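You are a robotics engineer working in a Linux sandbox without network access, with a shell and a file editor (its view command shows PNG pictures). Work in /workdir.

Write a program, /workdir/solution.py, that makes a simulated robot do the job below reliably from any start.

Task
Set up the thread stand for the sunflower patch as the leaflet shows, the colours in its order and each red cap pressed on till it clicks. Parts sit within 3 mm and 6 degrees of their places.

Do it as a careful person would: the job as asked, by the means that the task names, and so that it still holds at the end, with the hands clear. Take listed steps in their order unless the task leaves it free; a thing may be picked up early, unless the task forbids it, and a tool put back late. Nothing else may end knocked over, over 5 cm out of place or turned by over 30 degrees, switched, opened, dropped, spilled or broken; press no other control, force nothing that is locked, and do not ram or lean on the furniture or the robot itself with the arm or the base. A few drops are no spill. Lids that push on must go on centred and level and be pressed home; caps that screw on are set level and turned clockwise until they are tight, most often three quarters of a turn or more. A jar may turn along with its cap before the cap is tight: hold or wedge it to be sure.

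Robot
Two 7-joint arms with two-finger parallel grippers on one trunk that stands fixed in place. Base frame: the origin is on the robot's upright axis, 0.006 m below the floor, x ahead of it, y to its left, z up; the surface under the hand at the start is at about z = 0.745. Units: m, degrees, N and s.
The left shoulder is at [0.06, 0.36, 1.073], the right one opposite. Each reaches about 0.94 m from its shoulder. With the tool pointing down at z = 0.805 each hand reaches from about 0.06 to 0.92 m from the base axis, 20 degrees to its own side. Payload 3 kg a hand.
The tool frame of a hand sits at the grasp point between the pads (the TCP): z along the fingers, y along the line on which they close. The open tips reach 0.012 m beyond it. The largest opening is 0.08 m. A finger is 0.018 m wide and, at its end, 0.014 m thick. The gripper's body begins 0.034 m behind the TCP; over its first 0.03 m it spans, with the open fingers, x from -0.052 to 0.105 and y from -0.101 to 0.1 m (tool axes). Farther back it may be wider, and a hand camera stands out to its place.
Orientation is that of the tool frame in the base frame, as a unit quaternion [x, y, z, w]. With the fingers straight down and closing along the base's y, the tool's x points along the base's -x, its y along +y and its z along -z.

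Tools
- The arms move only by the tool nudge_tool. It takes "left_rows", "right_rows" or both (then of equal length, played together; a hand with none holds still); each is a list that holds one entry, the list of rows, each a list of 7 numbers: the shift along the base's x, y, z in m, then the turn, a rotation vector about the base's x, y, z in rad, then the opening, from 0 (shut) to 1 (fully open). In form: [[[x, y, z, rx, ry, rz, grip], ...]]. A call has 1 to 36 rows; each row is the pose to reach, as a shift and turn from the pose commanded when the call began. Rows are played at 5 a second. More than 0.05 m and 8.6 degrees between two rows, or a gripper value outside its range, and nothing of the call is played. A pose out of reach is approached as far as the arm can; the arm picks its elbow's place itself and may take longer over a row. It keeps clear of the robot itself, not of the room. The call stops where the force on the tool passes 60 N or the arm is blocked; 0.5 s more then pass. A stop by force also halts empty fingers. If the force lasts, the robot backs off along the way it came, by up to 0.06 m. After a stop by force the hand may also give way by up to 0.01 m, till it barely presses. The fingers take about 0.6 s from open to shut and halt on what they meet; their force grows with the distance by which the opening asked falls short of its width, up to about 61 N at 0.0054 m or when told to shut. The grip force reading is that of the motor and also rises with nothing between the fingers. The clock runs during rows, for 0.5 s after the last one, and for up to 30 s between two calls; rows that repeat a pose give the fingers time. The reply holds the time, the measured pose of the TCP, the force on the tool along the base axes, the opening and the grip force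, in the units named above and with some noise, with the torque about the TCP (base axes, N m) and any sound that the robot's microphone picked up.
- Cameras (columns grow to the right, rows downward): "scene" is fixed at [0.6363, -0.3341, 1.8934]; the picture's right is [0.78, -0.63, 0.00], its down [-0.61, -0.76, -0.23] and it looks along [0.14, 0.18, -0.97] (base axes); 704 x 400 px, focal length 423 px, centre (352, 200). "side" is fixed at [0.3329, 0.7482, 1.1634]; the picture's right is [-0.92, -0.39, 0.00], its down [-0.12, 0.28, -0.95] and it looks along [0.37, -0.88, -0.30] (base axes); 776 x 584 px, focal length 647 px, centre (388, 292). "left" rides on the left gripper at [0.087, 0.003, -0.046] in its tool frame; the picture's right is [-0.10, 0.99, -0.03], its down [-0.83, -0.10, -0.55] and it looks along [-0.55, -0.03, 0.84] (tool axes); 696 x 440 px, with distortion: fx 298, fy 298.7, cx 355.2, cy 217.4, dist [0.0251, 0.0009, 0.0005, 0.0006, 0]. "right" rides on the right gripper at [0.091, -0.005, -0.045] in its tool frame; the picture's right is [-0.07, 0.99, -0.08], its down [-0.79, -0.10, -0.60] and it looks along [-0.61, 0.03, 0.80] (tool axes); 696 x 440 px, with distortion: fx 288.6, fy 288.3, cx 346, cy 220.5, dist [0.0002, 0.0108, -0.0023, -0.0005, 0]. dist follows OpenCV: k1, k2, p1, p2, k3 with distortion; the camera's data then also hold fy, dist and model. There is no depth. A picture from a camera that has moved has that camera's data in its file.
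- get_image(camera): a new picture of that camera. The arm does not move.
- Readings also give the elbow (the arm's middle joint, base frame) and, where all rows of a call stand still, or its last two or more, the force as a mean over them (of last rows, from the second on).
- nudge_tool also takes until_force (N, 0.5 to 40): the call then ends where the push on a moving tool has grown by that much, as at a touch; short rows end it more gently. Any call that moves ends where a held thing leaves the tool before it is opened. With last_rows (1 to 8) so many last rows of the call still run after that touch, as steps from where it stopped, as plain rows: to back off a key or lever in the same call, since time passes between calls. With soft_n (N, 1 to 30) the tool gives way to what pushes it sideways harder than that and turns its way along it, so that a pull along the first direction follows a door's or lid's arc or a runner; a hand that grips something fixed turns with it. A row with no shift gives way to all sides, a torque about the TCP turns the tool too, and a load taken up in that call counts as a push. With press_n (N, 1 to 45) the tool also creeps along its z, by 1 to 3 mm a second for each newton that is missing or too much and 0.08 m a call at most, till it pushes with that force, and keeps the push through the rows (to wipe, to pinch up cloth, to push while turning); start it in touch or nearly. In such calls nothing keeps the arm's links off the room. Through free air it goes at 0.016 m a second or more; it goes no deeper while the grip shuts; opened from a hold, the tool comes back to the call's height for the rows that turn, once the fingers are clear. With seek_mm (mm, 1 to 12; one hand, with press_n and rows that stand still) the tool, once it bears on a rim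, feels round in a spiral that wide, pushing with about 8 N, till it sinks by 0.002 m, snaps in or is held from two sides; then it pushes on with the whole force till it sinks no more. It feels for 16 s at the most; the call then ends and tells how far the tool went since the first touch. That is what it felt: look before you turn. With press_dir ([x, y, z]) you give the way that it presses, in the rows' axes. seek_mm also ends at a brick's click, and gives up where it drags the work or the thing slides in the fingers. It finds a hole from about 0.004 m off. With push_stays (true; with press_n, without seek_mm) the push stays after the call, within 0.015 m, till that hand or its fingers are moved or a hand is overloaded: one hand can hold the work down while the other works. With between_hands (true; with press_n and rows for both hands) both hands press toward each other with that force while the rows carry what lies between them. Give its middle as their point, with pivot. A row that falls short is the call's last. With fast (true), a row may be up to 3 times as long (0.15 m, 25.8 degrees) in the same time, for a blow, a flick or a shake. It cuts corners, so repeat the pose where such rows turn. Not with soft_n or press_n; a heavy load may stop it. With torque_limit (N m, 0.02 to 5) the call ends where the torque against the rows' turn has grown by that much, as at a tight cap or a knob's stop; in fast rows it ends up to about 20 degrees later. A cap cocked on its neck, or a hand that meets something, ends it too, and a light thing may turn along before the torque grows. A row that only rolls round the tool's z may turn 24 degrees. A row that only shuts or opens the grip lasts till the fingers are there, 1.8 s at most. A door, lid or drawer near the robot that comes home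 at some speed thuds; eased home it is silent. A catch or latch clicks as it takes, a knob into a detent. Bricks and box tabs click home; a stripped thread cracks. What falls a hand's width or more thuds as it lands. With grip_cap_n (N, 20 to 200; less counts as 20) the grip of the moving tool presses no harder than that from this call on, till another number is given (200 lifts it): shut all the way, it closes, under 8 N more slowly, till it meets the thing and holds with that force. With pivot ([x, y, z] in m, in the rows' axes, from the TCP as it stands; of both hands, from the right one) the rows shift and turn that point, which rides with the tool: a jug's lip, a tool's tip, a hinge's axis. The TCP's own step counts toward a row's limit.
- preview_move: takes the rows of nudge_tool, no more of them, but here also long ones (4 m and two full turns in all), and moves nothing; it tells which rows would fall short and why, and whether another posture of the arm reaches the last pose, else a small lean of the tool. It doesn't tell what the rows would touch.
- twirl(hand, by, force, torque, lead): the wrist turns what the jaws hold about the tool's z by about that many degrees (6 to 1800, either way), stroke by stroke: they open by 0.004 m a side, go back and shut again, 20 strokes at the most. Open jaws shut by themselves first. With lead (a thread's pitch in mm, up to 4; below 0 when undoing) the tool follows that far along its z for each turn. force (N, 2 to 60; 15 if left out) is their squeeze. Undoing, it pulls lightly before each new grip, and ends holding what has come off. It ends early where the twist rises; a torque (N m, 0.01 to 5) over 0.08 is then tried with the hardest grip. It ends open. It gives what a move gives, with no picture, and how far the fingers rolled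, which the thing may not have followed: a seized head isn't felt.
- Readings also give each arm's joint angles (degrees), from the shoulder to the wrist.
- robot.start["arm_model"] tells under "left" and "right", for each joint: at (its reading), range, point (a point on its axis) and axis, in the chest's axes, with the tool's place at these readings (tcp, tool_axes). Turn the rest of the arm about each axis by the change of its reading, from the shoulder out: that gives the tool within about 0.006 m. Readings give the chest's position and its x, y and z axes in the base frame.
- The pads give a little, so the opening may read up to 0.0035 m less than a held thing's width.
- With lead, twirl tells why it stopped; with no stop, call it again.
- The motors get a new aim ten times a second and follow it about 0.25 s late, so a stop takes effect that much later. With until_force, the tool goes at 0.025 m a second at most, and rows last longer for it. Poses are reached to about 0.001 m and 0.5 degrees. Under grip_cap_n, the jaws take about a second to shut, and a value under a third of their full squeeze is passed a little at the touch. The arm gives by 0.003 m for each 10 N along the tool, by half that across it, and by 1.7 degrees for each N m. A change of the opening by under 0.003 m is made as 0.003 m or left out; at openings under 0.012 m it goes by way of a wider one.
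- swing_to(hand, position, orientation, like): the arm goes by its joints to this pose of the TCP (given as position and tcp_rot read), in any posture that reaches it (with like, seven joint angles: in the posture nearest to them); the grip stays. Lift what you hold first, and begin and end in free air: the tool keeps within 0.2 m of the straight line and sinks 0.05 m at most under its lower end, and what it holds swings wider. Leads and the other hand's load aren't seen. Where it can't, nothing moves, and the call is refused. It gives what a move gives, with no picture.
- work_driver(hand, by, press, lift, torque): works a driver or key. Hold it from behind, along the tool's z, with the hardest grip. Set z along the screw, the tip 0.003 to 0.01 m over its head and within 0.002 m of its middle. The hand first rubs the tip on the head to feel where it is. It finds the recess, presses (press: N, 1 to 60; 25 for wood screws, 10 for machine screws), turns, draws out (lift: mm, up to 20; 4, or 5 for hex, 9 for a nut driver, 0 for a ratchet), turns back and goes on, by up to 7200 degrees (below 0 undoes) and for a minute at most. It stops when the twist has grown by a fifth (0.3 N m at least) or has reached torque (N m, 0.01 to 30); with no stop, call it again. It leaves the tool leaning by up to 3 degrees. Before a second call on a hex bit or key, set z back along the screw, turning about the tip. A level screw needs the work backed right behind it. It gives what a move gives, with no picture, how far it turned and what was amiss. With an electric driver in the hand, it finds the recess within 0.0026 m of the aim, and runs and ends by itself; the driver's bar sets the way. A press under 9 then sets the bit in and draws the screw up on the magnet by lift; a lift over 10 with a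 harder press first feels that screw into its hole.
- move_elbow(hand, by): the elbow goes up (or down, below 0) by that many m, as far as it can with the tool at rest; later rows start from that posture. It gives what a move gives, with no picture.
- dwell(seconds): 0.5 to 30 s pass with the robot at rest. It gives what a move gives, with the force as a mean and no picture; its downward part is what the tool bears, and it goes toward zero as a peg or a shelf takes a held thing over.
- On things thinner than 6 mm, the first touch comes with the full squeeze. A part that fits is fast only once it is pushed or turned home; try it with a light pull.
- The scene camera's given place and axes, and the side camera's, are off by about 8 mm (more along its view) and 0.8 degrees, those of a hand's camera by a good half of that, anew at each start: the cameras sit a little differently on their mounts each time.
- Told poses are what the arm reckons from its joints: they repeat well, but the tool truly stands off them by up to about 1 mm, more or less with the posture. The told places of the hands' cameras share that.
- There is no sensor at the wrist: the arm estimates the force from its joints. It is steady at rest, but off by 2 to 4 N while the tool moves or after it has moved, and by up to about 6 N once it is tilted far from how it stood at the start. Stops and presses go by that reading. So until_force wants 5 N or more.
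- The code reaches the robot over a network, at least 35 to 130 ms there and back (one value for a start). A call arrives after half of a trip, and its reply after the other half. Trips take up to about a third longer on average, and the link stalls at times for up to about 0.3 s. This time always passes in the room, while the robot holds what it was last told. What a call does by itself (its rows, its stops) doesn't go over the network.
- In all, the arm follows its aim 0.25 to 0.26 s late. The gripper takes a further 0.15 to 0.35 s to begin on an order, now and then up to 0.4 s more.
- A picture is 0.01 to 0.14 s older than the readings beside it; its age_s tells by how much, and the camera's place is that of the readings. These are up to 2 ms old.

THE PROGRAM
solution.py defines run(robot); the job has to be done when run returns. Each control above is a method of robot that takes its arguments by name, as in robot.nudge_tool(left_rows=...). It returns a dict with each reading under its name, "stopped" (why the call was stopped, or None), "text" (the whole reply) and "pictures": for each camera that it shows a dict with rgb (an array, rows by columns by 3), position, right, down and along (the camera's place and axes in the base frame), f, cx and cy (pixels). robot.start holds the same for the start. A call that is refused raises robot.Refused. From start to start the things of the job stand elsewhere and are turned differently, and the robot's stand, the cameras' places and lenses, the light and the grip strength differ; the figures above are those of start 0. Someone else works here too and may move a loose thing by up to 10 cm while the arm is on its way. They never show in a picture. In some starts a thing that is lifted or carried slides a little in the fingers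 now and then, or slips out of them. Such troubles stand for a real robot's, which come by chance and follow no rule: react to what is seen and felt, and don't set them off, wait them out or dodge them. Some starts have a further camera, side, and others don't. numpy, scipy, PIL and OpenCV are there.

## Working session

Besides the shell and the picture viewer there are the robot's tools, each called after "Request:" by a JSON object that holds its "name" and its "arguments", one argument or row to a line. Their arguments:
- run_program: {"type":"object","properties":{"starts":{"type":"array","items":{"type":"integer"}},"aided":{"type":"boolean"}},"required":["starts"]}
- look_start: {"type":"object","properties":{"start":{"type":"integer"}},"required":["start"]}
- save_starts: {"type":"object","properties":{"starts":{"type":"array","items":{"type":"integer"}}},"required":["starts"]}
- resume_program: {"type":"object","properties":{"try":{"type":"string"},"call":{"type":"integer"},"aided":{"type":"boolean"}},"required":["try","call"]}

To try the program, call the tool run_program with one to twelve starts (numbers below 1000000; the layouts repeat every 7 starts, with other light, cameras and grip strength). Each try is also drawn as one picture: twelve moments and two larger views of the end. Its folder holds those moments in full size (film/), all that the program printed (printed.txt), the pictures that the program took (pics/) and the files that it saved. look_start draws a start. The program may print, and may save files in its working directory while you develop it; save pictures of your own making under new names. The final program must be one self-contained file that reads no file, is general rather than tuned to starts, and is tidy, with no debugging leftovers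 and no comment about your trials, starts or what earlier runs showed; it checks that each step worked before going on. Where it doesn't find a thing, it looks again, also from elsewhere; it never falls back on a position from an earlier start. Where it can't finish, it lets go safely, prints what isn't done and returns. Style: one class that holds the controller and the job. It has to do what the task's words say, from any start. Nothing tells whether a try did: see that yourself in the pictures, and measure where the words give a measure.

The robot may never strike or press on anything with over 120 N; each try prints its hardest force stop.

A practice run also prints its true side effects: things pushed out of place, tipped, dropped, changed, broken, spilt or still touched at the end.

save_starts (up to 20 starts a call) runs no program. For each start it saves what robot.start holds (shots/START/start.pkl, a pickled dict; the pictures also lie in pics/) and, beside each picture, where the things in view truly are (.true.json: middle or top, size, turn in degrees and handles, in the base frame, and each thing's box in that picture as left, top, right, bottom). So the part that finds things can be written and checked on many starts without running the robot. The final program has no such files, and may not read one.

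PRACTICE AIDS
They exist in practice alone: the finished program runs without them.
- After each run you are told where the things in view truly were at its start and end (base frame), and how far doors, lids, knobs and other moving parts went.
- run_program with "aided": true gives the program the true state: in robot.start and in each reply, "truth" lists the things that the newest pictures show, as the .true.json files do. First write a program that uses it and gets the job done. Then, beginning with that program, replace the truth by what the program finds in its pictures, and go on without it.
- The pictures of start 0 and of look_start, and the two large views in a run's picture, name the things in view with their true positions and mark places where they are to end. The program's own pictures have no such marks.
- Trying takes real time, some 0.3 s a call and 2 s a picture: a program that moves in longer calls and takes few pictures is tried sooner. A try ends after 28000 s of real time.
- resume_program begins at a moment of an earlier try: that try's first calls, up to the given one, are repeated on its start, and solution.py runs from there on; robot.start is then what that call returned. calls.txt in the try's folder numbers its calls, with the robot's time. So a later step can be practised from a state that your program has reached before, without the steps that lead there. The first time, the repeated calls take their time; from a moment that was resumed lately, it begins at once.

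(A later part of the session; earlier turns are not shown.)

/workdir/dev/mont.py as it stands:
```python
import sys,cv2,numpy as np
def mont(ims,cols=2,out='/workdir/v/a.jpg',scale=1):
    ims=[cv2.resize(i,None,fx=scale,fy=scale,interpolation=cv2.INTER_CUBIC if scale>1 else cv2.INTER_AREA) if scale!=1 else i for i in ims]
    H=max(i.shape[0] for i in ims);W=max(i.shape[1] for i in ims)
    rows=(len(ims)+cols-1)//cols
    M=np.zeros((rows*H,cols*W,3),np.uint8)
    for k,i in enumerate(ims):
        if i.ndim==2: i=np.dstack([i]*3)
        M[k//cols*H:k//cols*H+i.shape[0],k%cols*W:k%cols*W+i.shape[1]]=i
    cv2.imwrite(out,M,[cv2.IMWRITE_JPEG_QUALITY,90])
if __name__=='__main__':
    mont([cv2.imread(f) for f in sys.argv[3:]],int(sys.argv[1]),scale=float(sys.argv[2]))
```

View /workdir/v/a.jpg

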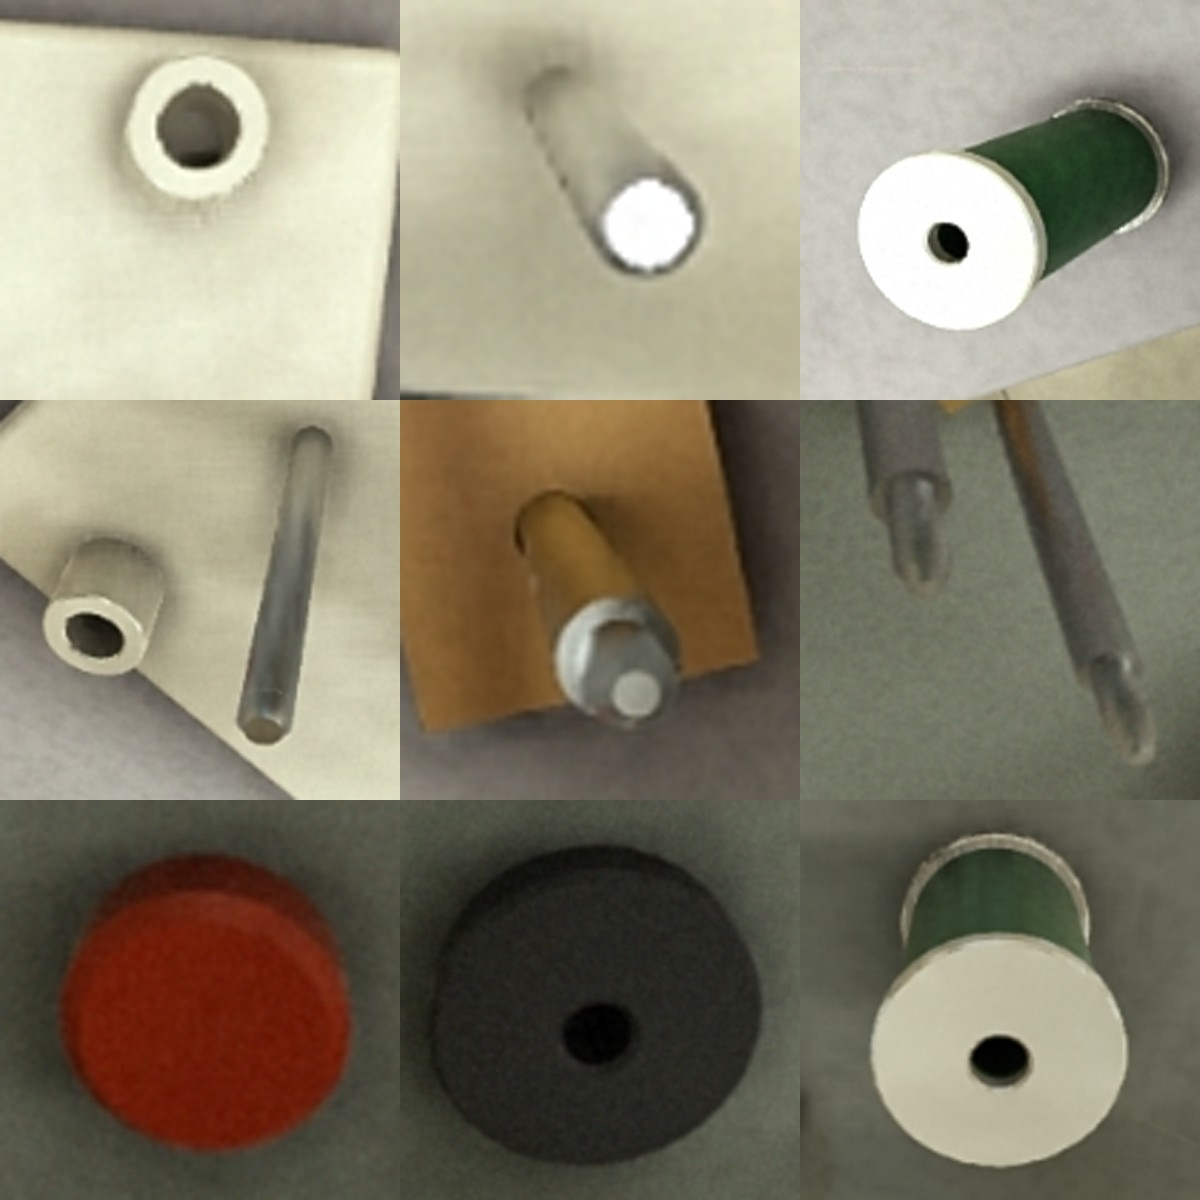

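```bash
cd /workdir; mkdir -p src; cat > src/10_head.py <<'EOF'
"""Sets up the thread stand as its leaflet shows: seats, reels, caps, masts, guide bar.

Parts are measured by fitting their outlines in the pictures of the hand cameras, whose mounts are
calibrated first. The hands lean, with the camera on the upper side, so that they reach farther and
see the held part and its place together from above. Lengths are in m, angles in degrees.
"""
import itertools
from types import SimpleNamespace

import cv2
import numpy as np
from scipy.optimize import linear_sum_assignment
from scipy.spatial.transform import Rotation

MM = 0.001
UP = np.array([0.0, 0.0, 1.0])
SIDE = {"left": 1, "right": -1}
FULL_OPENING = 0.08

# Proportions of the kit in mm. Its true size is measured and scales them all.
KIT = SimpleNamespace(
    plate_x=124.5, plate_y=53.5, plate_h=12.0, plate_round=2.0,
    pitch=57.0, spindle_y=-21.0, spindle_r=3.5, spindle_h=96.0, tip_r=2.3, tip_h=4.0,
    socket_x=95.0, socket_y=31.0, socket_r=11.0, socket_h=32.0, socket_bore=6.3,
    seat_r=21.0, seat_h=10.5, seat_bore=4.4,
    reel_r=18.0, reel_h=59.0, flange_h=2.2, thread_r=16.0, reel_bore=4.4,
    cap_r=13.4, cap_h=12.4, cap_round=1.0, cap_bore=3.8,
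    mast_r=5.7, mast_h=149.0, pin_r=3.5, pin_h=14.0,
    bar_x=105.0, bar_y=8.5, bar_h=12.4, bar_bore=4.2, eye_r=2.0, eye_pitch=42.0,
    block_x=57.0, block_y=27.0, block_h=26.0, block_hole=29.0, block_floor=7.5)

# What marks the inside of an outline, as weights of red, green and blue; ANY takes any contrast.
LIGHT, DARK, RED, WOOD, ANY = range(5)
TONES = np.array([[0.33, 0.34, 0.33], [-0.33, -0.34, -0.33], [1, -0.7, -0.3], [1, 0, -1], [0, 0, 0]])


EOF
cat > src/20_geometry.py <<'EOF'
# ---------------------------------------------------------------- shapes

def unit(v):
    return v / np.maximum(np.linalg.norm(v, axis=-1, keepdims=True), 1e-12)


def flat(v):
    return np.asarray(v) * [1, 1, 0]


def span(a, b):
    """Distance on the ground plan."""
    return np.linalg.norm((np.asarray(a) - b)[..., :2], axis=-1)


def wrap(angle, period=360):
    return (angle + period / 2) % period - period / 2


def bearing(v):
    return np.degrees(np.arctan2(v[..., 1], v[..., 0]))


def turn(rotvec):
    return Rotation.from_rotvec(rotvec).as_matrix()


def yawed(angle):
    return turn(np.radians(angle) * UP)


def lean(thing):
    return np.degrees(np.arccos(np.clip(thing.R[2, 2], -1, 1)))


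def rod(r, z0, z1, tone=None, x=0.0, y=0.0, fillet=0.0, weight=1.0):
    return SimpleNamespace(round=True, mid=np.array([x, y, (z0 + z1) / 2]) * MM, tone=tone, weight=weight,
                           half=np.array([r, r, (z1 - z0) / 2]) * MM, fillet=fillet * MM)


def box(hx, hy, z0, z1, tone=None, x=0.0, y=0.0, fillet=0.0, weight=1.0):
    solid = rod(hx, z0, z1, tone, x, y, fillet, weight)
    solid.round, solid.half[1] = False, hy * MM
    return solid


def hole(r, z, x=0.0, y=0.0, weight=1.0):
    return rod(r, z, z, DARK, x, y, weight=weight)


def kit_shapes(k):
    """The solids of each kind of thing, about the middle of its underside."""
    stand = [box(k.plate_x, k.plate_y, 0, k.plate_h, LIGHT, fillet=k.plate_round, weight=0.6)]
    for x in (np.arange(4) - 1.5) * k.pitch:
        stand.append(rod(k.spindle_r, k.plate_h, k.spindle_h - k.tip_h, ANY, x, k.spindle_y))
        stand.append(rod(k.tip_r, k.spindle_h - k.tip_h, k.spindle_h, None, x, k.spindle_y))
    for x in (-k.socket_x, k.socket_x):
        stand.append(rod(k.socket_r, k.plate_h, k.socket_h, None, x, k.socket_y))
        stand.append(hole(k.socket_bore, k.socket_h, x, k.socket_y))
    bar = [box(k.bar_x, k.bar_y, 0, k.bar_h, ANY)]
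    bar += [hole(k.bar_bore, k.bar_h, x) for x in (-k.socket_x, k.socket_x)]
    bar += [hole(k.eye_r, k.bar_h, x, weight=0.6) for x in (np.arange(4) - 1.5) * k.eye_pitch]
    return {
        "stand": stand,
        "bar": bar,
        "seat": [rod(k.seat_r, 0, k.seat_h, DARK), hole(k.seat_bore, k.seat_h)],
        "cap": [rod(k.cap_r, 0, k.cap_h, RED, fillet=k.cap_round)],
        "reel": [rod(k.reel_r, k.reel_h - k.flange_h, k.reel_h, LIGHT), hole(k.reel_bore, k.reel_h, weight=0.5),
                 rod(k.thread_r, k.flange_h, k.reel_h - k.flange_h, ANY, weight=0.6), rod(k.reel_r, 0, k.flange_h)],
        "mast": [rod(k.mast_r, 0, k.mast_h - k.pin_h, ANY), rod(k.pin_r, k.mast_h - k.pin_h, k.mast_h - k.tip_h, ANY),
                 rod(k.tip_r, k.mast_h - k.tip_h, k.mast_h)],
        "block": [box(k.block_x, k.block_y, 0, k.block_h, WOOD)],
    }


SHAPES = kit_shapes(KIT)


def make(kind, p, R=None, size=1.0, **more):
    return SimpleNamespace(kind=kind, shape=SHAPES[kind], p=np.array(p, float),
                           R=np.eye(3) if R is None else np.array(R), size=size, **more)


def altered(thing, **changes):
    return SimpleNamespace(**{**vars(thing), **changes})


def spot(thing, x=0.0, y=0.0, z=0.0):
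    """A point of a thing, given in the kit's mm, in the base frame."""
    return thing.p + thing.R @ np.array([x, y, z]) * MM * thing.size


def finger_shape(opening):
    """Both fingers in the tool frame."""
    y = opening / 2 / MM
    return [solid for s in (1, -1) for solid in (
        box(9, 7.5, -9, 12, y=s * (y + 7.5)), box(10, 8.5, -22, -9, y=s * (y + 13.5)),
        box(11, 13.5, -44, -22, y=s * (y + 13.5)))]


def pack(things):
    """All solids of some things as arrays: middle, axes, half sizes, roundness."""
    rows = [(t.p + t.R @ s.mid * t.size, t.R, s.half * t.size, s.round)
            for t in things for s in t.shape if s.half[2] > 0]
    return [np.array(column) for column in zip(*rows)]


def hidden(eye, points, things, grow):
    """Which points lie behind or inside the things, each grown by a margin."""
    if not things or not len(points):
        return np.zeros(len(points), bool)
    mid, axes, half, is_round = pack(things)
    half = (half + grow)[:, None]
    start = np.einsum("sj,sjk->sk", eye - mid, axes)[:, None]
    ray = (points - eye) @ axes + 1e-12
    lo, hi = (-half - start) / ray, (half - start) / ray
    enter, leave = np.minimum(lo, hi).max(2), np.maximum(lo, hi).min(2)
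    a, b = (ray[..., :2] ** 2).sum(2), (ray * start)[..., :2].sum(2)
    reach = b * b - a * ((start[..., :2] ** 2).sum(2) - half[..., 0] ** 2)
    root = np.sign(reach) * np.sqrt(abs(reach))
    enter = np.where(is_round[:, None], np.maximum(enter, (-b - root) / a), enter)
    leave = np.where(is_round[:, None], np.minimum(leave, (-b + root) / a), leave)
    return (np.maximum(enter, 0) < np.minimum(leave, 1)).any(0)


def solid_outline(solid, eye):
    """Points, tangents and outward directions of a solid's outline, seen from a point in its thing's frame."""
    eye = eye - solid.mid
    half = solid.half - solid.fillet
    if solid.round:
        angle = np.linspace(0, 2 * np.pi, int(np.clip(solid.half[0] / MM * 4, 12, 56)), endpoint=False)
        wall = np.stack([np.cos(angle), np.sin(angle), 0 * angle], 1)
        rim = wall * half
    else:
        wall, rim = [], []
        for axis, sign in itertools.product((0, 1), (1, -1)):
            count = int(np.clip(solid.half[1 - axis] / MM / 2.5, 6, 40))
            for t in np.linspace(-1, 1, count + 2)[1:-1]:
                wall.append(sign * np.eye(3)[axis])
                rim.append((wall[-1] + t * np.eye(3)[1 - axis]) * half)
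        wall, rim = np.array(wall), np.array(rim)
    if solid.half[2] == 0:
        shown = np.full(len(rim), unit(eye)[2] > 0.3)
        return rim[shown] + solid.mid, np.cross(UP, wall)[shown], wall[shown]
    pieces = []
    facing = ((eye - rim) * wall).sum(1) > 0
    for sign in (1, -1):
        shown = facing != (sign * eye[2] > half[2])
        pieces.append((rim[shown] + sign * half * UP, np.cross(UP, wall)[shown], wall[shown] + sign * UP))
    away = np.hypot(eye[0], eye[1])
    if solid.round and away > half[0] and half[2] > 4 * MM:
        heights = np.linspace(-half[2], half[2], int(np.clip(solid.half[2] / MM / 1.5, 3, 30)) + 2)[1:-1, None]
        for sign in (1, -1):
            angle = np.arctan2(eye[1], eye[0]) + sign * np.arccos(half[0] / away)
            out = np.array([np.cos(angle), np.sin(angle), 0])
            pieces.append((out * half + heights * UP, 0 * heights + UP, 0 * heights + out))
    points, tangent, outward = (np.vstack(column) for column in zip(*pieces))
    normal = unit(np.cross(tangent, eye - points))
    normal *= np.sign((normal * outward).sum(1))[:, None]
    return points + solid.mid + solid.fillet * normal, tangent, normal


def outline(thing, eye):
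    """Points, tangents, outward directions, tones and weights of a thing's outline in the base frame."""
    local_eye = (eye - thing.p) @ thing.R / thing.size
    pieces = []
    for solid in thing.shape:
        if solid.tone is not None:
            points, tangent, outward = solid_outline(solid, local_eye)
            pieces.append((thing.p + points @ thing.R.T * thing.size, tangent @ thing.R.T, outward @ thing.R.T,
                           np.full(len(points), solid.tone), np.full(len(points), solid.weight)))
    return [np.concatenate(column) for column in zip(*pieces)]


EOF
cat > src/30_vision.py <<'EOF'
# ---------------------------------------------------------------- measuring in pictures

def make_shot(picture, hand=None):
    """A picture with its camera. 'fingers' lists what of the robot is in the way."""
    axes = Rotation.from_matrix(np.stack([picture[k] for k in ("right", "down", "along")], 1)).as_matrix()
    return SimpleNamespace(
        rgb=cv2.GaussianBlur(np.asarray(picture["rgb"], np.float32), (0, 0), 0.8), hand=hand,
        eye=np.array(picture["position"], float), axes=axes, dist=picture.get("dist", np.zeros(5)),
        focal=np.array([picture["f"], picture.get("fy", picture["f"])]),
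        centre=np.array([picture["cx"], picture["cy"]]) - 0.5, fingers=[], slack=7 * MM)


def distort(shot, xy):
    k1, k2, p1, p2, k3 = shot.dist
    x, y = np.moveaxis(np.clip(xy, -3, 3), -1, 0)
    r2 = np.minimum(x * x + y * y, 3.5)
    gain = 1 + r2 * (k1 + r2 * (k2 + r2 * k3))
    return np.stack([x * gain + 2 * p1 * x * y + p2 * (r2 + 2 * x * x),
                     y * gain + 2 * p2 * x * y + p1 * (r2 + 2 * y * y)], -1)


def project(shot, points):
    seen = (points - shot.eye) @ shot.axes
    return distort(shot, seen[..., :2] / np.maximum(seen[..., 2:], 1e-4)) * shot.focal + shot.centre


def rays(shot, pixels):
    goal = (pixels - shot.centre) / shot.focal
    xy = goal
    for _ in range(8):
        xy = xy + 0.85 * (goal - distort(shot, xy))
    return np.concatenate([xy, np.ones_like(xy[..., :1])], -1) @ shot.axes.T


def at_height(shot, pixels, z):
    ray = rays(shot, pixels)
    return shot.eye + ray * (z - shot.eye[2]) / np.minimum(ray[..., 2:], -1e-3)


def in_frame(shot, pixels, border=3):
    return ((pixels >= border) & (pixels <= np.array(shot.rgb.shape[1::-1]) - 1 - border)).all(-1)


def sample(image, pixels):
    grid = np.asarray(pixels, np.float32)
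    values = cv2.remap(image, grid.reshape(len(grid), -1, 2), None, cv2.INTER_LINEAR, borderMode=cv2.BORDER_REPLICATE)
    return values.reshape(grid.shape[:-1] + image.shape[2:])


def in_sight(shot, points, others=()):
    return (in_frame(shot, project(shot, points)) & ~hidden(shot.eye, points, shot.fingers, shot.slack)
            & ~hidden(shot.eye, points, others, 1.5 * MM))


def visible_outline(shot, thing, others):
    """The part of a thing's outline that a picture shows, with its pixels and their outward normals."""
    columns = outline(thing, shot.eye)
    own = ~hidden(shot.eye, columns[0], [thing], -0.3 * MM)
    shown = own & in_sight(shot, columns[0], others)
    points, tangent, outward, tone, weight = (column[shown] for column in columns)
    pixels = project(shot, points)
    normal = unit(project(shot, points + 1e-4 * tangent) - pixels)[:, ::-1] * [1, -1]
    normal *= np.sign(((project(shot, points + 1e-4 * outward) - pixels) * normal).sum(1))[:, None]
    return SimpleNamespace(shot=shot, points=points, pixels=pixels, normal=normal, tone=tone, weight=weight,
                           share=shown.sum() / max(own.sum(), 1))


def contrast(step, tone):
    """How well colour steps (inside less outside; points first, colours last) agree with the tones."""
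    shape = (len(tone),) + (1,) * (step.ndim - 2)
    return np.where((tone == ANY).reshape(shape), 0.6 * np.linalg.norm(step, axis=-1),
                    (step * TONES[tone].reshape(shape + (3,))).sum(-1))


def slide(shot, thing, others, reach):
    """The thing shifted level, by up to reach, to where its outline agrees best with the picture."""
    edge = visible_outline(shot, thing, others)
    if len(edge.points) < 12:
        return thing
    middle = edge.points.mean(0)
    step = max(1.3 * np.linalg.norm(middle - shot.eye) / shot.focal[0], reach / 18)
    ticks = np.arange(-int(reach / step), int(reach / step) + 1) * step
    shifts = np.array([(x, y, 0) for x in ticks for y in ticks])
    keep = slice(None, None, 1 + len(edge.points) // 150)
    pixels = project(shot, edge.points[keep, None] + shifts)
    across = edge.normal[keep, None] * step * shot.focal[0] / np.linalg.norm(middle - shot.eye)
    strength = contrast(sample(shot.rgb, pixels - across) - sample(shot.rgb, pixels + across), edge.tone[keep])
    return altered(thing, p=thing.p + shifts[(strength / (abs(strength) + 20)).mean(0).argmax()])


def find_edges(shot, thing, others, reach):
    """For each outline point: how many pixels outward the picture's edge lies, and how clear it is."""
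    edge = visible_outline(shot, thing, others)
    if len(edge.points) < 6:
        return None
    ticks = np.arange(-reach - 1.5, reach + 1.51, 0.5)
    line = edge.pixels[:, None] + ticks[:, None] * edge.normal[:, None]
    along = edge.normal[:, None, ::-1] * [1, -1]
    profile = sum(sample(shot.rgb, line + t * along) for t in (-1, 0, 1)) / 3
    strength = contrast(profile[:, :-4] - profile[:, 4:], edge.tone)
    before, here, after, ticks = strength[:, :-2], strength[:, 1:-1], strength[:, 2:], ticks[3:-3]
    merit = np.where((here >= before) & (here > after), np.maximum(here, 0), 0) * np.exp(-0.7 * (ticks / reach) ** 2)
    best = np.arange(len(merit)), merit.argmax(1)
    bend = np.minimum(before[best] - 2 * here[best] + after[best], -1e-6)
    edge.offset = ticks[best[1]] + np.clip(0.25 * (before[best] - after[best]) / bend, -0.25, 0.25)
    edge.clear = np.where(merit[best] > 0, np.clip((here[best] - 2.5) / 10, 0, 1), 0)
    edge.slope = np.stack([((project(shot, edge.points + 1e-4 * axis) - edge.pixels) * edge.normal).sum(1) / 1e-4
                           for axis in np.eye(3)], 1)
    return edge


def robust_solve(jacobian, offset, weight, stiffness, drift, width):
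    """The step that explains most offsets, with a prior that pulls the drift so far back to zero."""
    step = np.zeros(jacobian.shape[1])
    for scale in np.geomspace(max(width, 0.5), max(width / 6, 0.4), 6):
        w = weight / (1 + ((offset - jacobian @ step) / scale) ** 2) ** 2
        step = np.linalg.solve(jacobian.T @ (jacobian * w[:, None]) + np.diag(stiffness),
                               jacobian.T @ (w * offset) - stiffness * drift)
    return step


def fit(shots, thing, others, freedom, reaches=(5, 3, 2), pivot=None, frame=None):
    """The thing fitted to the pictures' edges; 'support' is the share of its outline that found an edge.

    freedom: expected shift (mm) along and turn (degrees) about the frame's axes, and change of size (%).
    """
    frame = np.eye(3) if frame is None else frame
    pivot = thing.p if pivot is None else pivot
    sigma = np.concatenate([np.multiply(freedom[:3], MM), np.radians(freedom[3:6]), [freedom[6] / 100]])
    drift = np.zeros(7)
    thing = altered(thing, support=0.0, share=0.0)
    for reach in reaches:
        edges = [e for e in (find_edges(shot, thing, others, reach) for shot in shots) if e]
        if not edges:
            break
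        slope, points, offset, clear, weight = (np.concatenate([getattr(e, name) for e in edges])
                                                for name in ("slope", "points", "offset", "clear", "weight"))
        arm = points - pivot
        jacobian = np.hstack([slope @ frame, np.cross(arm, slope) @ frame, (arm * slope).sum(1)[:, None]])
        step = robust_solve(jacobian, offset, clear * weight, (sigma + 1e-8) ** -2, drift, reach)
        drift += step
        R = turn(frame @ step[3:6])
        found = (abs(offset - jacobian @ step) < 1.0) * np.minimum(3 * clear, 1)
        thing = altered(thing, p=pivot + frame @ step[:3] + R @ (thing.p - pivot) * (1 + step[6]), R=R @ thing.R,
                        size=thing.size * (1 + step[6]), support=np.average(found, weights=weight),
                        share=max(e.share for e in edges))
        pivot = pivot + frame @ step[:3]
    return thing


EOF
cat > dev/lib.py <<'EOF'
import glob,pickle,sys,json,time
sys.path.insert(0,'/workdir/dev')
from mont import mont
for _f in sorted(glob.glob('/workdir/src/*.py')): pass
exec(compile(''.join(open(f).read() for f in sorted(glob.glob('/workdir/src/*.py'))),'/workdir/final.py','exec'))
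np.set_printoptions(suppress=True,linewidth=200,precision=4)
def draw(shot,things,scale=2,others=None,crop=None,fingers=False):
    im=cv2.resize(np.clip(shot.rgb[:,:,::-1],0,255).astype(np.uint8),None,fx=scale,fy=scale,interpolation=cv2.INTER_CUBIC)
    for t in things:
        e=visible_outline(shot,t,[o for o in (things if others is None else others) if o is not t])
        for u in e.pixels: cv2.circle(im,tuple(np.round(((u+.5)*scale-.5)*16).astype(int)),12,(255,0,255) if t.kind!='cap' else (0,255,0),-1,cv2.LINE_AA,4)
    if fingers:
        for f in shot.fingers:
            f=altered(f,shape=[altered(s,tone=0) for s in f.shape])
            for u in project(shot,outline(f,shot.eye)[0]): cv2.circle(im,tuple(np.round((u+.5)*scale-.5).astype(int)),1,(0,255,255),-1)
    if crop is not None:
        c,w=crop; u=((project(shot,np.array(c))+.5)*scale).astype(int); w=int(w*scale)
        im=cv2.getRectSubPix(im,(2*w,2*w),(float(u[0]),float(u[1])))
    return im
EOF
cat > dev/dims.py <<'EOF'
from lib import *
import lib
def load(run):
    st=pickle.load(open(run+'/start.pkl','rb')); S=[]
    mount={}
    for h in SIDE:
        s=make_shot(st['pictures'][h]); R=Rotation.from_quat(st[h+'_tcp_rot']).as_matrix(); mount[h]=(R.T@(s.eye-st[h+'_position']),R.T@s.axes)
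    for f in sorted(glob.glob(run+'/p0*.pkl')):
        r=pickle.load(open(f,'rb')); h=list(r['pictures'])[0]; s=make_shot(r['pictures'][h],h)
        s.R=s.axes@mount[h][1].T; s.p=s.eye-s.R@mount[h][0]
        s.fingers=[SimpleNamespace(shape=finger_shape(r[h+'_gripper_width']),p=s.p,R=s.R,size=1)]; S.append(s)
    return S,mount
def truth(n):
    T=[]
    for t in json.load(open(f'/workdir/shots/{n}/pics/000_scene.true.json'))['things']:
        k={'base':'stand'}.get(t['name'].split()[-1],t['name'].split()[-1])
        T.append(make(k,[*t['centre'][:2],t['foot_top_z'][0]],yawed(t['yaw']),name=t['name']))
    return T
if __name__=='__main__':
    S,m=load('/workdir/runs/003_start7'); T=truth(0)
    T.append(make('block',[.8735,-.3915,.7455],yawed(35)))
    ims=[]
    for i in (7,11):
        s=S[i]; t0=time.time()
        F=[fit([s],slide(s,t,[],0.012),[o for o in T if o is not t],(5,5,0,0,0,2,0)) for t in T]
        print(time.time()-t0,[(f.kind,round(f.support,2)) for f in F])
        ims.append(draw(s,F,fingers=True))
    mont(ims,1)
EOF
python3 dev/dims.py | sed 's/np.float64//g'
```

```text
0.12291693687438965 [('stand', (0.9)), ('seat', (1.0)), ('reel', 0.0), ('seat', 0.0), ('reel', 0.0), ('seat', (0.91)), ('reel', 0.0), ('seat', (1.0)), ('reel', 0.0), ('mast', (0.88)), ('mast', (0.83)), ('bar', 0.0), ('cap', (0.7)), ('cap', (0.69)), ('cap', (0.7)), ('cap', (0.61)), ('block', (0.68))]
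0.11915755271911621 [('stand', (0.65)), ('seat', (0.68)), ('reel', (1.0)), ('seat', 0.0), ('reel', 0.0), ('seat', (1.0)), ('reel', (0.64)), ('seat', 0.0), ('reel', (0.67)), ('mast', 0.0), ('mast', 0.0), ('bar', (0.77)), ('cap', (0.67)), ('cap', (0.67)), ('cap', 0.0), ('cap', 0.0), ('block', 0.0)]
```

View /workdir/v/a.jpg

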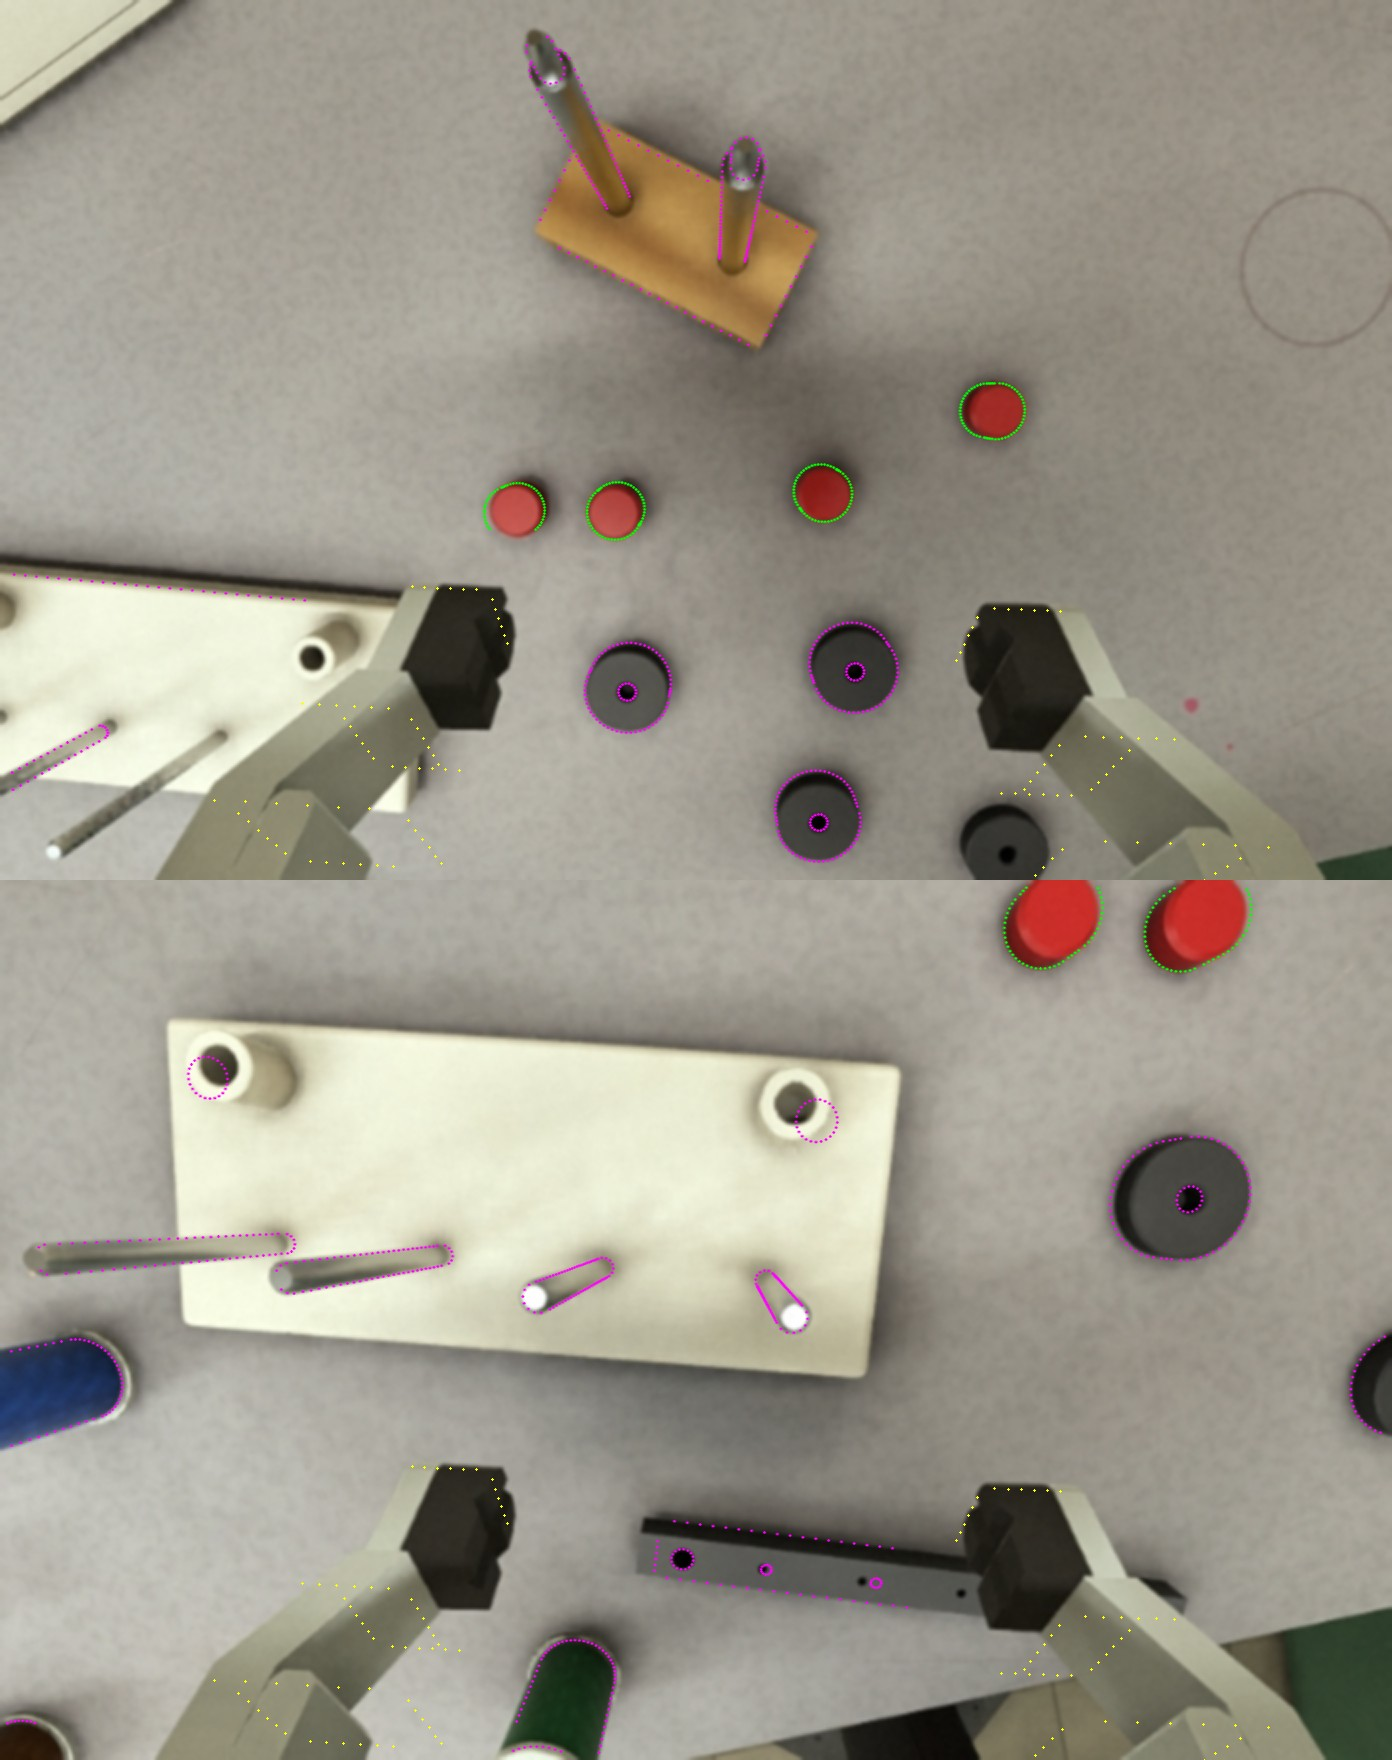

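```bash
cd /workdir; python3 - <<'EOF'
import re
p='src/20_geometry.py'; s=open(p).read()
s=s.replace("t.R, s.half * t.size, s.round)","t.R, (s.half - 0.4 * s.fillet) * t.size, s.round)")
open(p,'w').write(s)
p='src/10_head.py'; s=open(p).read()
s=s.replace("socket_x=95.0, socket_y=31.0","socket_x=90.0, socket_y=36.0").replace("eye_pitch=42.0","eye_pitch=39.0").replace("cap_r=13.4","cap_r=12.6").replace("plate_y=53.5","plate_y=53.5")
open(p,'w').write(s)
EOF
cat > dev/dims2.py <<'EOF'
from dims import *
from scipy.spatial import cKDTree
def bundle(run,n,names,intr=False):
    S,m=load(run); S=S[:18]; T=truth(n); T.append(make('block',[.8735,-.3915,.7455],yawed(35)))
    for t in T: t.p[2]=0.7455+(0.0075 if t.kind=='mast' else 0)
    K=SimpleNamespace(**vars(KIT))
    for s in S: s.eye0,s.axes0=s.eye.copy(),s.axes.copy(); s.f0=s.focal.copy(); s.c0=s.centre.copy()
    nT=len(T); iz=6; it=10; idm=it+3*nT; ish=idm+len(names); N=ish+6*len(S)
    sig=np.r_[[5e-3]*3,[0.01]*3,0.01,np.array([0.01,2,2])*(1 if intr else 1e-6),[0.003,0.003,0.03]*nT,[2.]*len(names),([4e-4]*3+[5e-4]*3)*len(S)]
    x=np.zeros(N)
    for rnd,reach in enumerate((5,4,3,2.5,2,2,1.5)):
        rows=[];off=[];W=[];kinds=[]
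        sh=kit_shapes(K); pert=[kit_shapes(altered(K,**{d:getattr(K,d)+1e-4})) for d in names]
        for t in T: t.shape=sh[t.kind]
        for si,s in enumerate(S):
            for ti,t in enumerate(T):
                O=[o for o in T if o is not t]
                f=fit([s],slide(s,t,[],0.012),O,(5,5,0,0,0,0,0)) if rnd<2 else t
                e=find_edges(s,f,O,reach)
                if not e or e.share<0.4: continue
                J=np.zeros((len(e.points),N)); g=e.slope
                J[:,:3]=-g@s.R; J[:,3:6]=-np.cross(e.points-s.eye,g)@s.R; J[:,6]=g[:,2]
                J[:,7]=((e.pixels-s.centre)*e.normal).sum(1); J[:,8:10]=e.normal
                J[:,it+3*ti:it+3*ti+2]=g[:,:2]; J[:,it+3*ti+2]=np.cross(e.points-f.p,g)[:,2]
                J[:,ish+6*si:ish+6*si+3]=-g; J[:,ish+6*si+3:ish+6*si+6]=-np.cross(e.points-s.eye,g)
                for di,ps in enumerate(pert):
                    P=outline(altered(f,shape=ps[t.kind]),s.eye)[0]; d,j=cKDTree(P).query(e.points)
                    J[:,idm+di]=np.where(d<1e-6,((P[j]-e.points)*g).sum(1)/1e-4,0)
                rows.append(J); off.append(e.offset+g@(f.p-t.p)); W.append(e.clear*e.weight); kinds+=[t.kind+str(a) for a in e.tone]
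        J=np.vstack(rows);off=np.concatenate(off);W=np.concatenate(W);kinds=np.array(kinds)
        st=robust_solve(J,off,W,sig**-2,x,8 if rnd<2 else 2); x+=st
        for ti,t in enumerate(T): t.p=t.p+[*st[it+3*ti:it+3*ti+2],st[6]]; t.R=turn(UP*st[it+3*ti+2])@t.R
        for di,d in enumerate(names): setattr(K,d,getattr(K,d)+st[idm+di])
        for si,s in enumerate(S):
            s.eye=s.eye0+s.R@x[:3]+x[ish+6*si:ish+6*si+3]; s.axes=turn(s.R@x[3:6]+x[ish+6*si+3:ish+6*si+6])@s.axes0; s.focal=s.f0*(1+x[7]); s.centre=s.c0+x[8:10]; s.slack=3*MM
    r=off-J@st
    print('cam',x[:3]*1e3,np.degrees(x[3:6]),'z',x[6]*1e3,'intr',x[7:10]); 
    print({str(k):(round(float(np.median(r[(kinds==k)&(W>.2)])),2),round(float(np.median(abs(r[(kinds==k)&(W>.2)]))),2)) for k in sorted(set(kinds))})
    print(' '.join(f'{d}={getattr(K,d):.2f}' for d in names)); sh=x[ish:].reshape(-1,6); print('shots sd',sh[:,:3].std(0)*1e3,np.degrees(sh[:,3:].std(0)), 'xy',x[it:idm].reshape(-1,3)[:,:2].mean(0)*1e3)
    return S,T
if __name__=='__main__':
    names=[d for d in vars(KIT) if d not in('tip_r','tip_h','socket_r','cap_bore','block_hole','block_floor')]
    run=sys.argv[1]
    S,T=bundle(run,0,names,int(sys.argv[2]))
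    pickle.dump((S,T),open('/tmp/'+run.split('/')[-1]+'.pkl','wb'))
EOF
export OMP_NUM_THREADS=1; (python3 dev/dims2.py runs/003_start7 1; python3 dev/dims2.py runs/003_start7 0) > /tmp/a.txt & (python3 dev/dims2.py runs/003_start0 1; python3 dev/dims2.py runs/003_start0 0) > /tmp/b.txt; wait; cat /tmp/a.txt /tmp/b.txt
```

```text
cam [-1.6323 -1.1999 -1.5911] [0.0189 0.1625 0.1691] z 0.7957035184462243 intr [-0.001  -0.107  -0.1405]
{'bar1': (-0.0, 0.13), 'bar4': (0.01, 0.17), 'block3': (-0.0, 0.13), 'cap2': (-0.02, 0.15), 'mast4': (-0.0, 0.27), 'reel0': (0.01, 0.13), 'reel1': (-0.01, 0.17), 'reel4': (-0.05, 0.35), 'seat1': (0.0, 0.13), 'stand0': (-0.02, 0.13), 'stand1': (-0.03, 0.13), 'stand4': (-0.01, 0.15)}
plate_x=124.13 plate_y=53.34 plate_h=15.72 plate_round=3.67 pitch=57.36 spindle_y=-20.96 spindle_r=3.75 spindle_h=97.50 socket_x=87.95 socket_y=34.44 socket_h=36.46 socket_bore=5.95 seat_r=21.14 seat_h=8.45 seat_bore=4.59 reel_r=18.86 reel_h=57.66 flange_h=0.43 thread_r=16.79 reel_bore=4.27 cap_r=12.96 cap_h=10.08 cap_round=0.14 mast_r=5.58 mast_h=144.69 pin_r=5.16 pin_h=11.98 bar_x=105.27 bar_y=8.89 bar_h=11.45 bar_bore=4.03 eye_r=1.60 eye_pitch=38.25 block_x=57.32 block_y=28.26 block_h=25.45
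shots sd [0.1529 0.1507 0.1881] [0.0075 0.0049 0.0079] xy [-0.3601 -0.3376]
cam [-1.5096 -1.1272 -1.7974] [0.0168 0.1442 0.166 ] z 0.8044129861925794 intr [-0. -0. -0.]
{'bar1': (-0.01, 0.13), 'bar4': (0.01, 0.17), 'block3': (-0.01, 0.13), 'cap2': (-0.02, 0.14), 'mast4': (0.0, 0.27), 'reel0': (0.01, 0.13), 'reel1': (-0.02, 0.17), 'reel4': (-0.05, 0.34), 'seat1': (0.0, 0.13), 'stand0': (-0.02, 0.13), 'stand1': (-0.03, 0.13), 'stand4': (-0.01, 0.15)}
plate_x=124.12 plate_y=53.33 plate_h=15.71 plate_round=3.66 pitch=57.36 spindle_y=-20.96 spindle_r=3.75 spindle_h=97.54 socket_x=87.94 socket_y=34.44 socket_h=36.46 socket_bore=5.95 seat_r=21.14 seat_h=8.46 seat_bore=4.60 reel_r=18.86 reel_h=57.68 flange_h=0.43 thread_r=16.78 reel_bore=4.27 cap_r=12.96 cap_h=10.08 cap_round=0.14 mast_r=5.58 mast_h=144.57 pin_r=5.19 pin_h=11.83 bar_x=105.26 bar_y=8.90 bar_h=11.45 bar_bore=4.03 eye_r=1.60 eye_pitch=38.25 block_x=57.31 block_y=28.25 block_h=25.44
shots sd [0.1544 0.1473 0.1954] [0.0075 0.005  0.008 ] xy [-0.3589 -0.33  ]
cam [-1.3958 -2.7962  2.7703] [0.1498 0.0718 0.3021] z 0.9740703965908131 intr [0.0008 0.2011 0.3458]
{'bar1': (0.01, 0.15), 'bar4': (0.03, 0.21), 'block3': (0.0, 0.11), 'cap2': (-0.04, 0.18), 'mast4': (-0.03, 0.26), 'reel0': (0.02, 0.12), 'reel4': (-0.03, 0.16), 'seat1': (0.0, 0.18), 'stand0': (-0.02, 0.1), 'stand1': (-0.06, 0.2), 'stand4': (0.0, 0.18)}
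plate_x=123.99 plate_y=53.23 plate_h=16.22 plate_round=3.29 pitch=57.36 spindle_y=-20.89 spindle_r=3.70 spindle_h=97.59 socket_x=87.91 socket_y=34.48 socket_h=36.90 socket_bore=5.79 seat_r=21.09 seat_h=8.23 seat_bore=4.45 reel_r=18.94 reel_h=58.31 flange_h=0.31 thread_r=16.68 reel_bore=4.40 cap_r=12.85 cap_h=10.02 cap_round=0.16 mast_r=5.57 mast_h=147.43 pin_r=3.87 pin_h=14.56 bar_x=105.20 bar_y=8.85 bar_h=11.71 bar_bore=3.80 eye_r=1.54 eye_pitch=38.22 block_x=57.35 block_y=28.36 block_h=25.09
shots sd [0.1288 0.1871 0.1617] [0.0083 0.0055 0.0067] xy [-0.4203  0.9216]
cam [-1.3967 -2.91    3.0308] [0.152  0.1066 0.3031] z 0.9667392586241039 intr [-0.  0.  0.]
{'bar1': (0.01, 0.15), 'bar4': (0.04, 0.22), 'block3': (0.0, 0.11), 'cap2': (-0.04, 0.17), 'mast4': (-0.03, 0.26), 'reel0': (0.02, 0.12), 'reel4': (-0.03, 0.16), 'seat1': (0.0, 0.18), 'stand0': (-0.01, 0.1), 'stand1': (-0.06, 0.2), 'stand4': (0.0, 0.19)}
plate_x=124.01 plate_y=53.24 plate_h=16.23 plate_round=3.32 pitch=57.37 spindle_y=-20.88 spindle_r=3.70 spindle_h=97.54 socket_x=87.92 socket_y=34.49 socket_h=36.89 socket_bore=5.79 seat_r=21.10 seat_h=8.21 seat_bore=4.45 reel_r=18.93 reel_h=58.25 flange_h=0.32 thread_r=16.69 reel_bore=4.40 cap_r=12.86 cap_h=10.07 cap_round=0.21 mast_r=5.58 mast_h=147.61 pin_r=3.87 pin_h=14.79 bar_x=105.22 bar_y=8.85 bar_h=11.68 bar_bore=3.79 eye_r=1.54 eye_pitch=38.23 block_x=57.37 block_y=28.35 block_h=25.11
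shots sd [0.1276 0.1927 0.1696] [0.009  0.0053 0.007 ] xy [-0.4108  0.9232]
```

```bash
cd /workdir; python3 - <<'EOF'
import re
p='src/10_head.py'; s=open(p).read()
a=s.index("KIT = "); b=s.index("# What marks")
s=s[:a]+'''KIT = SimpleNamespace(
    plate_x=129.8, plate_y=55.8, plate_h=16.8, plate_round=3.4,
    pitch=60.0, spindle_y=-22.0, spindle_r=3.9, spindle_h=100.5, tip_r=2.5, tip_h=2.5,
    socket_x=92.0, socket_y=36.0, socket_r=11.0, socket_h=38.8, socket_bore=6.2, socket_floor=16.0,
    seat_r=22.0, seat_h=10.5, seat_round=1.5, seat_bore=4.7,
    reel_r=19.7, reel_h=61.7, flange_h=1.2, thread_r=17.5, reel_bore=4.5,
    cap_r=13.6, cap_h=12.6, cap_round=1.5, cap_bore=4.2,
    mast_r=5.9, mast_h=156.0, pin_r=4.0, pin_h=16.0, pin_tip=5.0,
    bar_x=110.0, bar_y=9.1, bar_h=12.9, bar_bore=4.2, eye_r=1.6, eye_pitch=40.0,
    block_x=60.0, block_y=29.7, block_h=27.2, block_hole=30.0, block_floor=8.0)

'''+s[b:]
open(p,'w').write(s)
p='src/20_geometry.py'; s=open(p).read()
s=s.replace("k.mast_h - k.pin_h, k.mast_h - k.tip_h, ANY)","k.mast_h - k.pin_h, k.mast_h - k.pin_tip, ANY)").replace("rod(k.tip_r, k.mast_h - k.tip_h, k.mast_h)","rod(k.tip_r, k.mast_h - k.pin_tip, k.mast_h)")
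open(p,'w').write(s)
EOF
cat > dev/leaf.py <<'EOF'
from lib import *
from scipy.optimize import least_squares
def quad(shot):
    g=shot.rgb.mean(2); best=None
    for t in range(90,250,6):
        for c in cv2.findContours((g>t).astype(np.uint8),cv2.RETR_EXTERNAL,cv2.CHAIN_APPROX_NONE)[0]:
            A=cv2.contourArea(c)
            if A<12000: continue
            q=cv2.approxPolyDP(c,4,True)[:,0]
            if len(q)==4 and in_frame(shot,q,2).all():
                c=c[:,0].astype(float); L=[]
                for i in range(4):
                    a,b=q[i],q[(i+1)%4]; d=unit(b-a); n=np.array([-d[1],d[0]]); m=(abs((c-a)@n)<3)&((c-a)@d>5)&((b-c)@d>5)
                    vx,vy,x,y=cv2.fitLine(c[m].astype(np.float32),cv2.DIST_L2,0,.01,.01)[:,0]; L.append(np.cross([x,y,1],[x+vx,y+vy,1]))
                Q=np.array([np.cross(L[i-1],L[i]) for i in range(4)]); best=(best or [])+[Q[:,:2]/Q[:,2:]]
    return best and best[len(best)//2]
ims=[]
def do(shot,z,tag):
    Q=quad(shot)
    if Q is None: return
    P=at_height(shot,Q,z); o=np.argsort(P[:,0]); b=sorted(o[:2],key=lambda i:-P[i,1]); t=sorted(o[2:],key=lambda i:-P[i,1]); Q=Q[[b[0],b[1],t[1],t[0]]]
    def f(v):
        R=yawed(v[2])@turn([np.radians(v[3]),0,0]); C=np.array([[-.5,0,0],[.5,0,0],[.5,1,0],[-.5,1,0]])*[v[4],v[5],0]
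        return (project(shot,C@R.T+[v[0],v[1],z])-Q).ravel()
    r=least_squares(f,[*P[b].mean(0)[:2],-90,55,.4,.3]); print(tag,r.x,round(r.cost,2))
    H=cv2.getPerspectiveTransform(Q.astype(np.float32),np.float32([[0,230],[345,230],[345,0],[0,0]]))
    im=cv2.warpPerspective(shot.rgb[:,:,::-1],H,(345,230)).astype(np.uint8); cv2.putText(im,tag,(180,145),0,.5,(255,0,0)); ims.append(im)
for f in ('p000_leaf','p001_base'): do(make_shot(pickle.load(open(f'runs/002_start0/{f}.pkl','rb'))['pictures']['left']),.7457,'h')
for n in range(20):
    d=pickle.load(open(f'shots/{n}/start.pkl','rb')); z=json.load(open(f'shots/{n}/pics/000_scene.true.json'))['things'][0]['foot_top_z'][0]
    for c in ('scene','side'): do(make_shot(d['pictures'][c]),z,f'{n}{c}')
mont(ims[:16],4)
EOF
python3 dev/leaf.py
```

```text
1scene [   0.9607    0.2137 -101.2098   60.4336    0.4169    0.2992] 0.06
2scene [  1.0512  -0.032  -94.6126  60.9353   0.4441   0.319 ] 0.75
3scene [   1.0404    0.0246 -120.8929   59.4609    0.4187    0.2978] 0.0
4scene [   0.9426   -0.0176 -108.2235   60.3811    0.4356    0.3131] 0.11
6side [   0.9966   -0.1026 -106.9512   59.8997    0.4477    0.3198] 0.26
8scene [   0.963     0.1937 -100.3955   60.3513    0.4213    0.3033] 0.24
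10scene [   1.0487    0.0124 -120.9711   59.9687    0.4103    0.2918] 0.05
11scene [   0.9339   -0.0161 -107.8342   59.755     0.4305    0.3083] 0.03
13side [   1.013    -0.1252 -106.7829   60.1629    0.461     0.3281] 0.25
16scene [  1.0485  -0.0532 -94.3314  60.0963   0.4548   0.3238] 0.05
17scene [  1.0382  -0.2665 -27.4902  11.4774   0.2718   0.4732] 396.95
```

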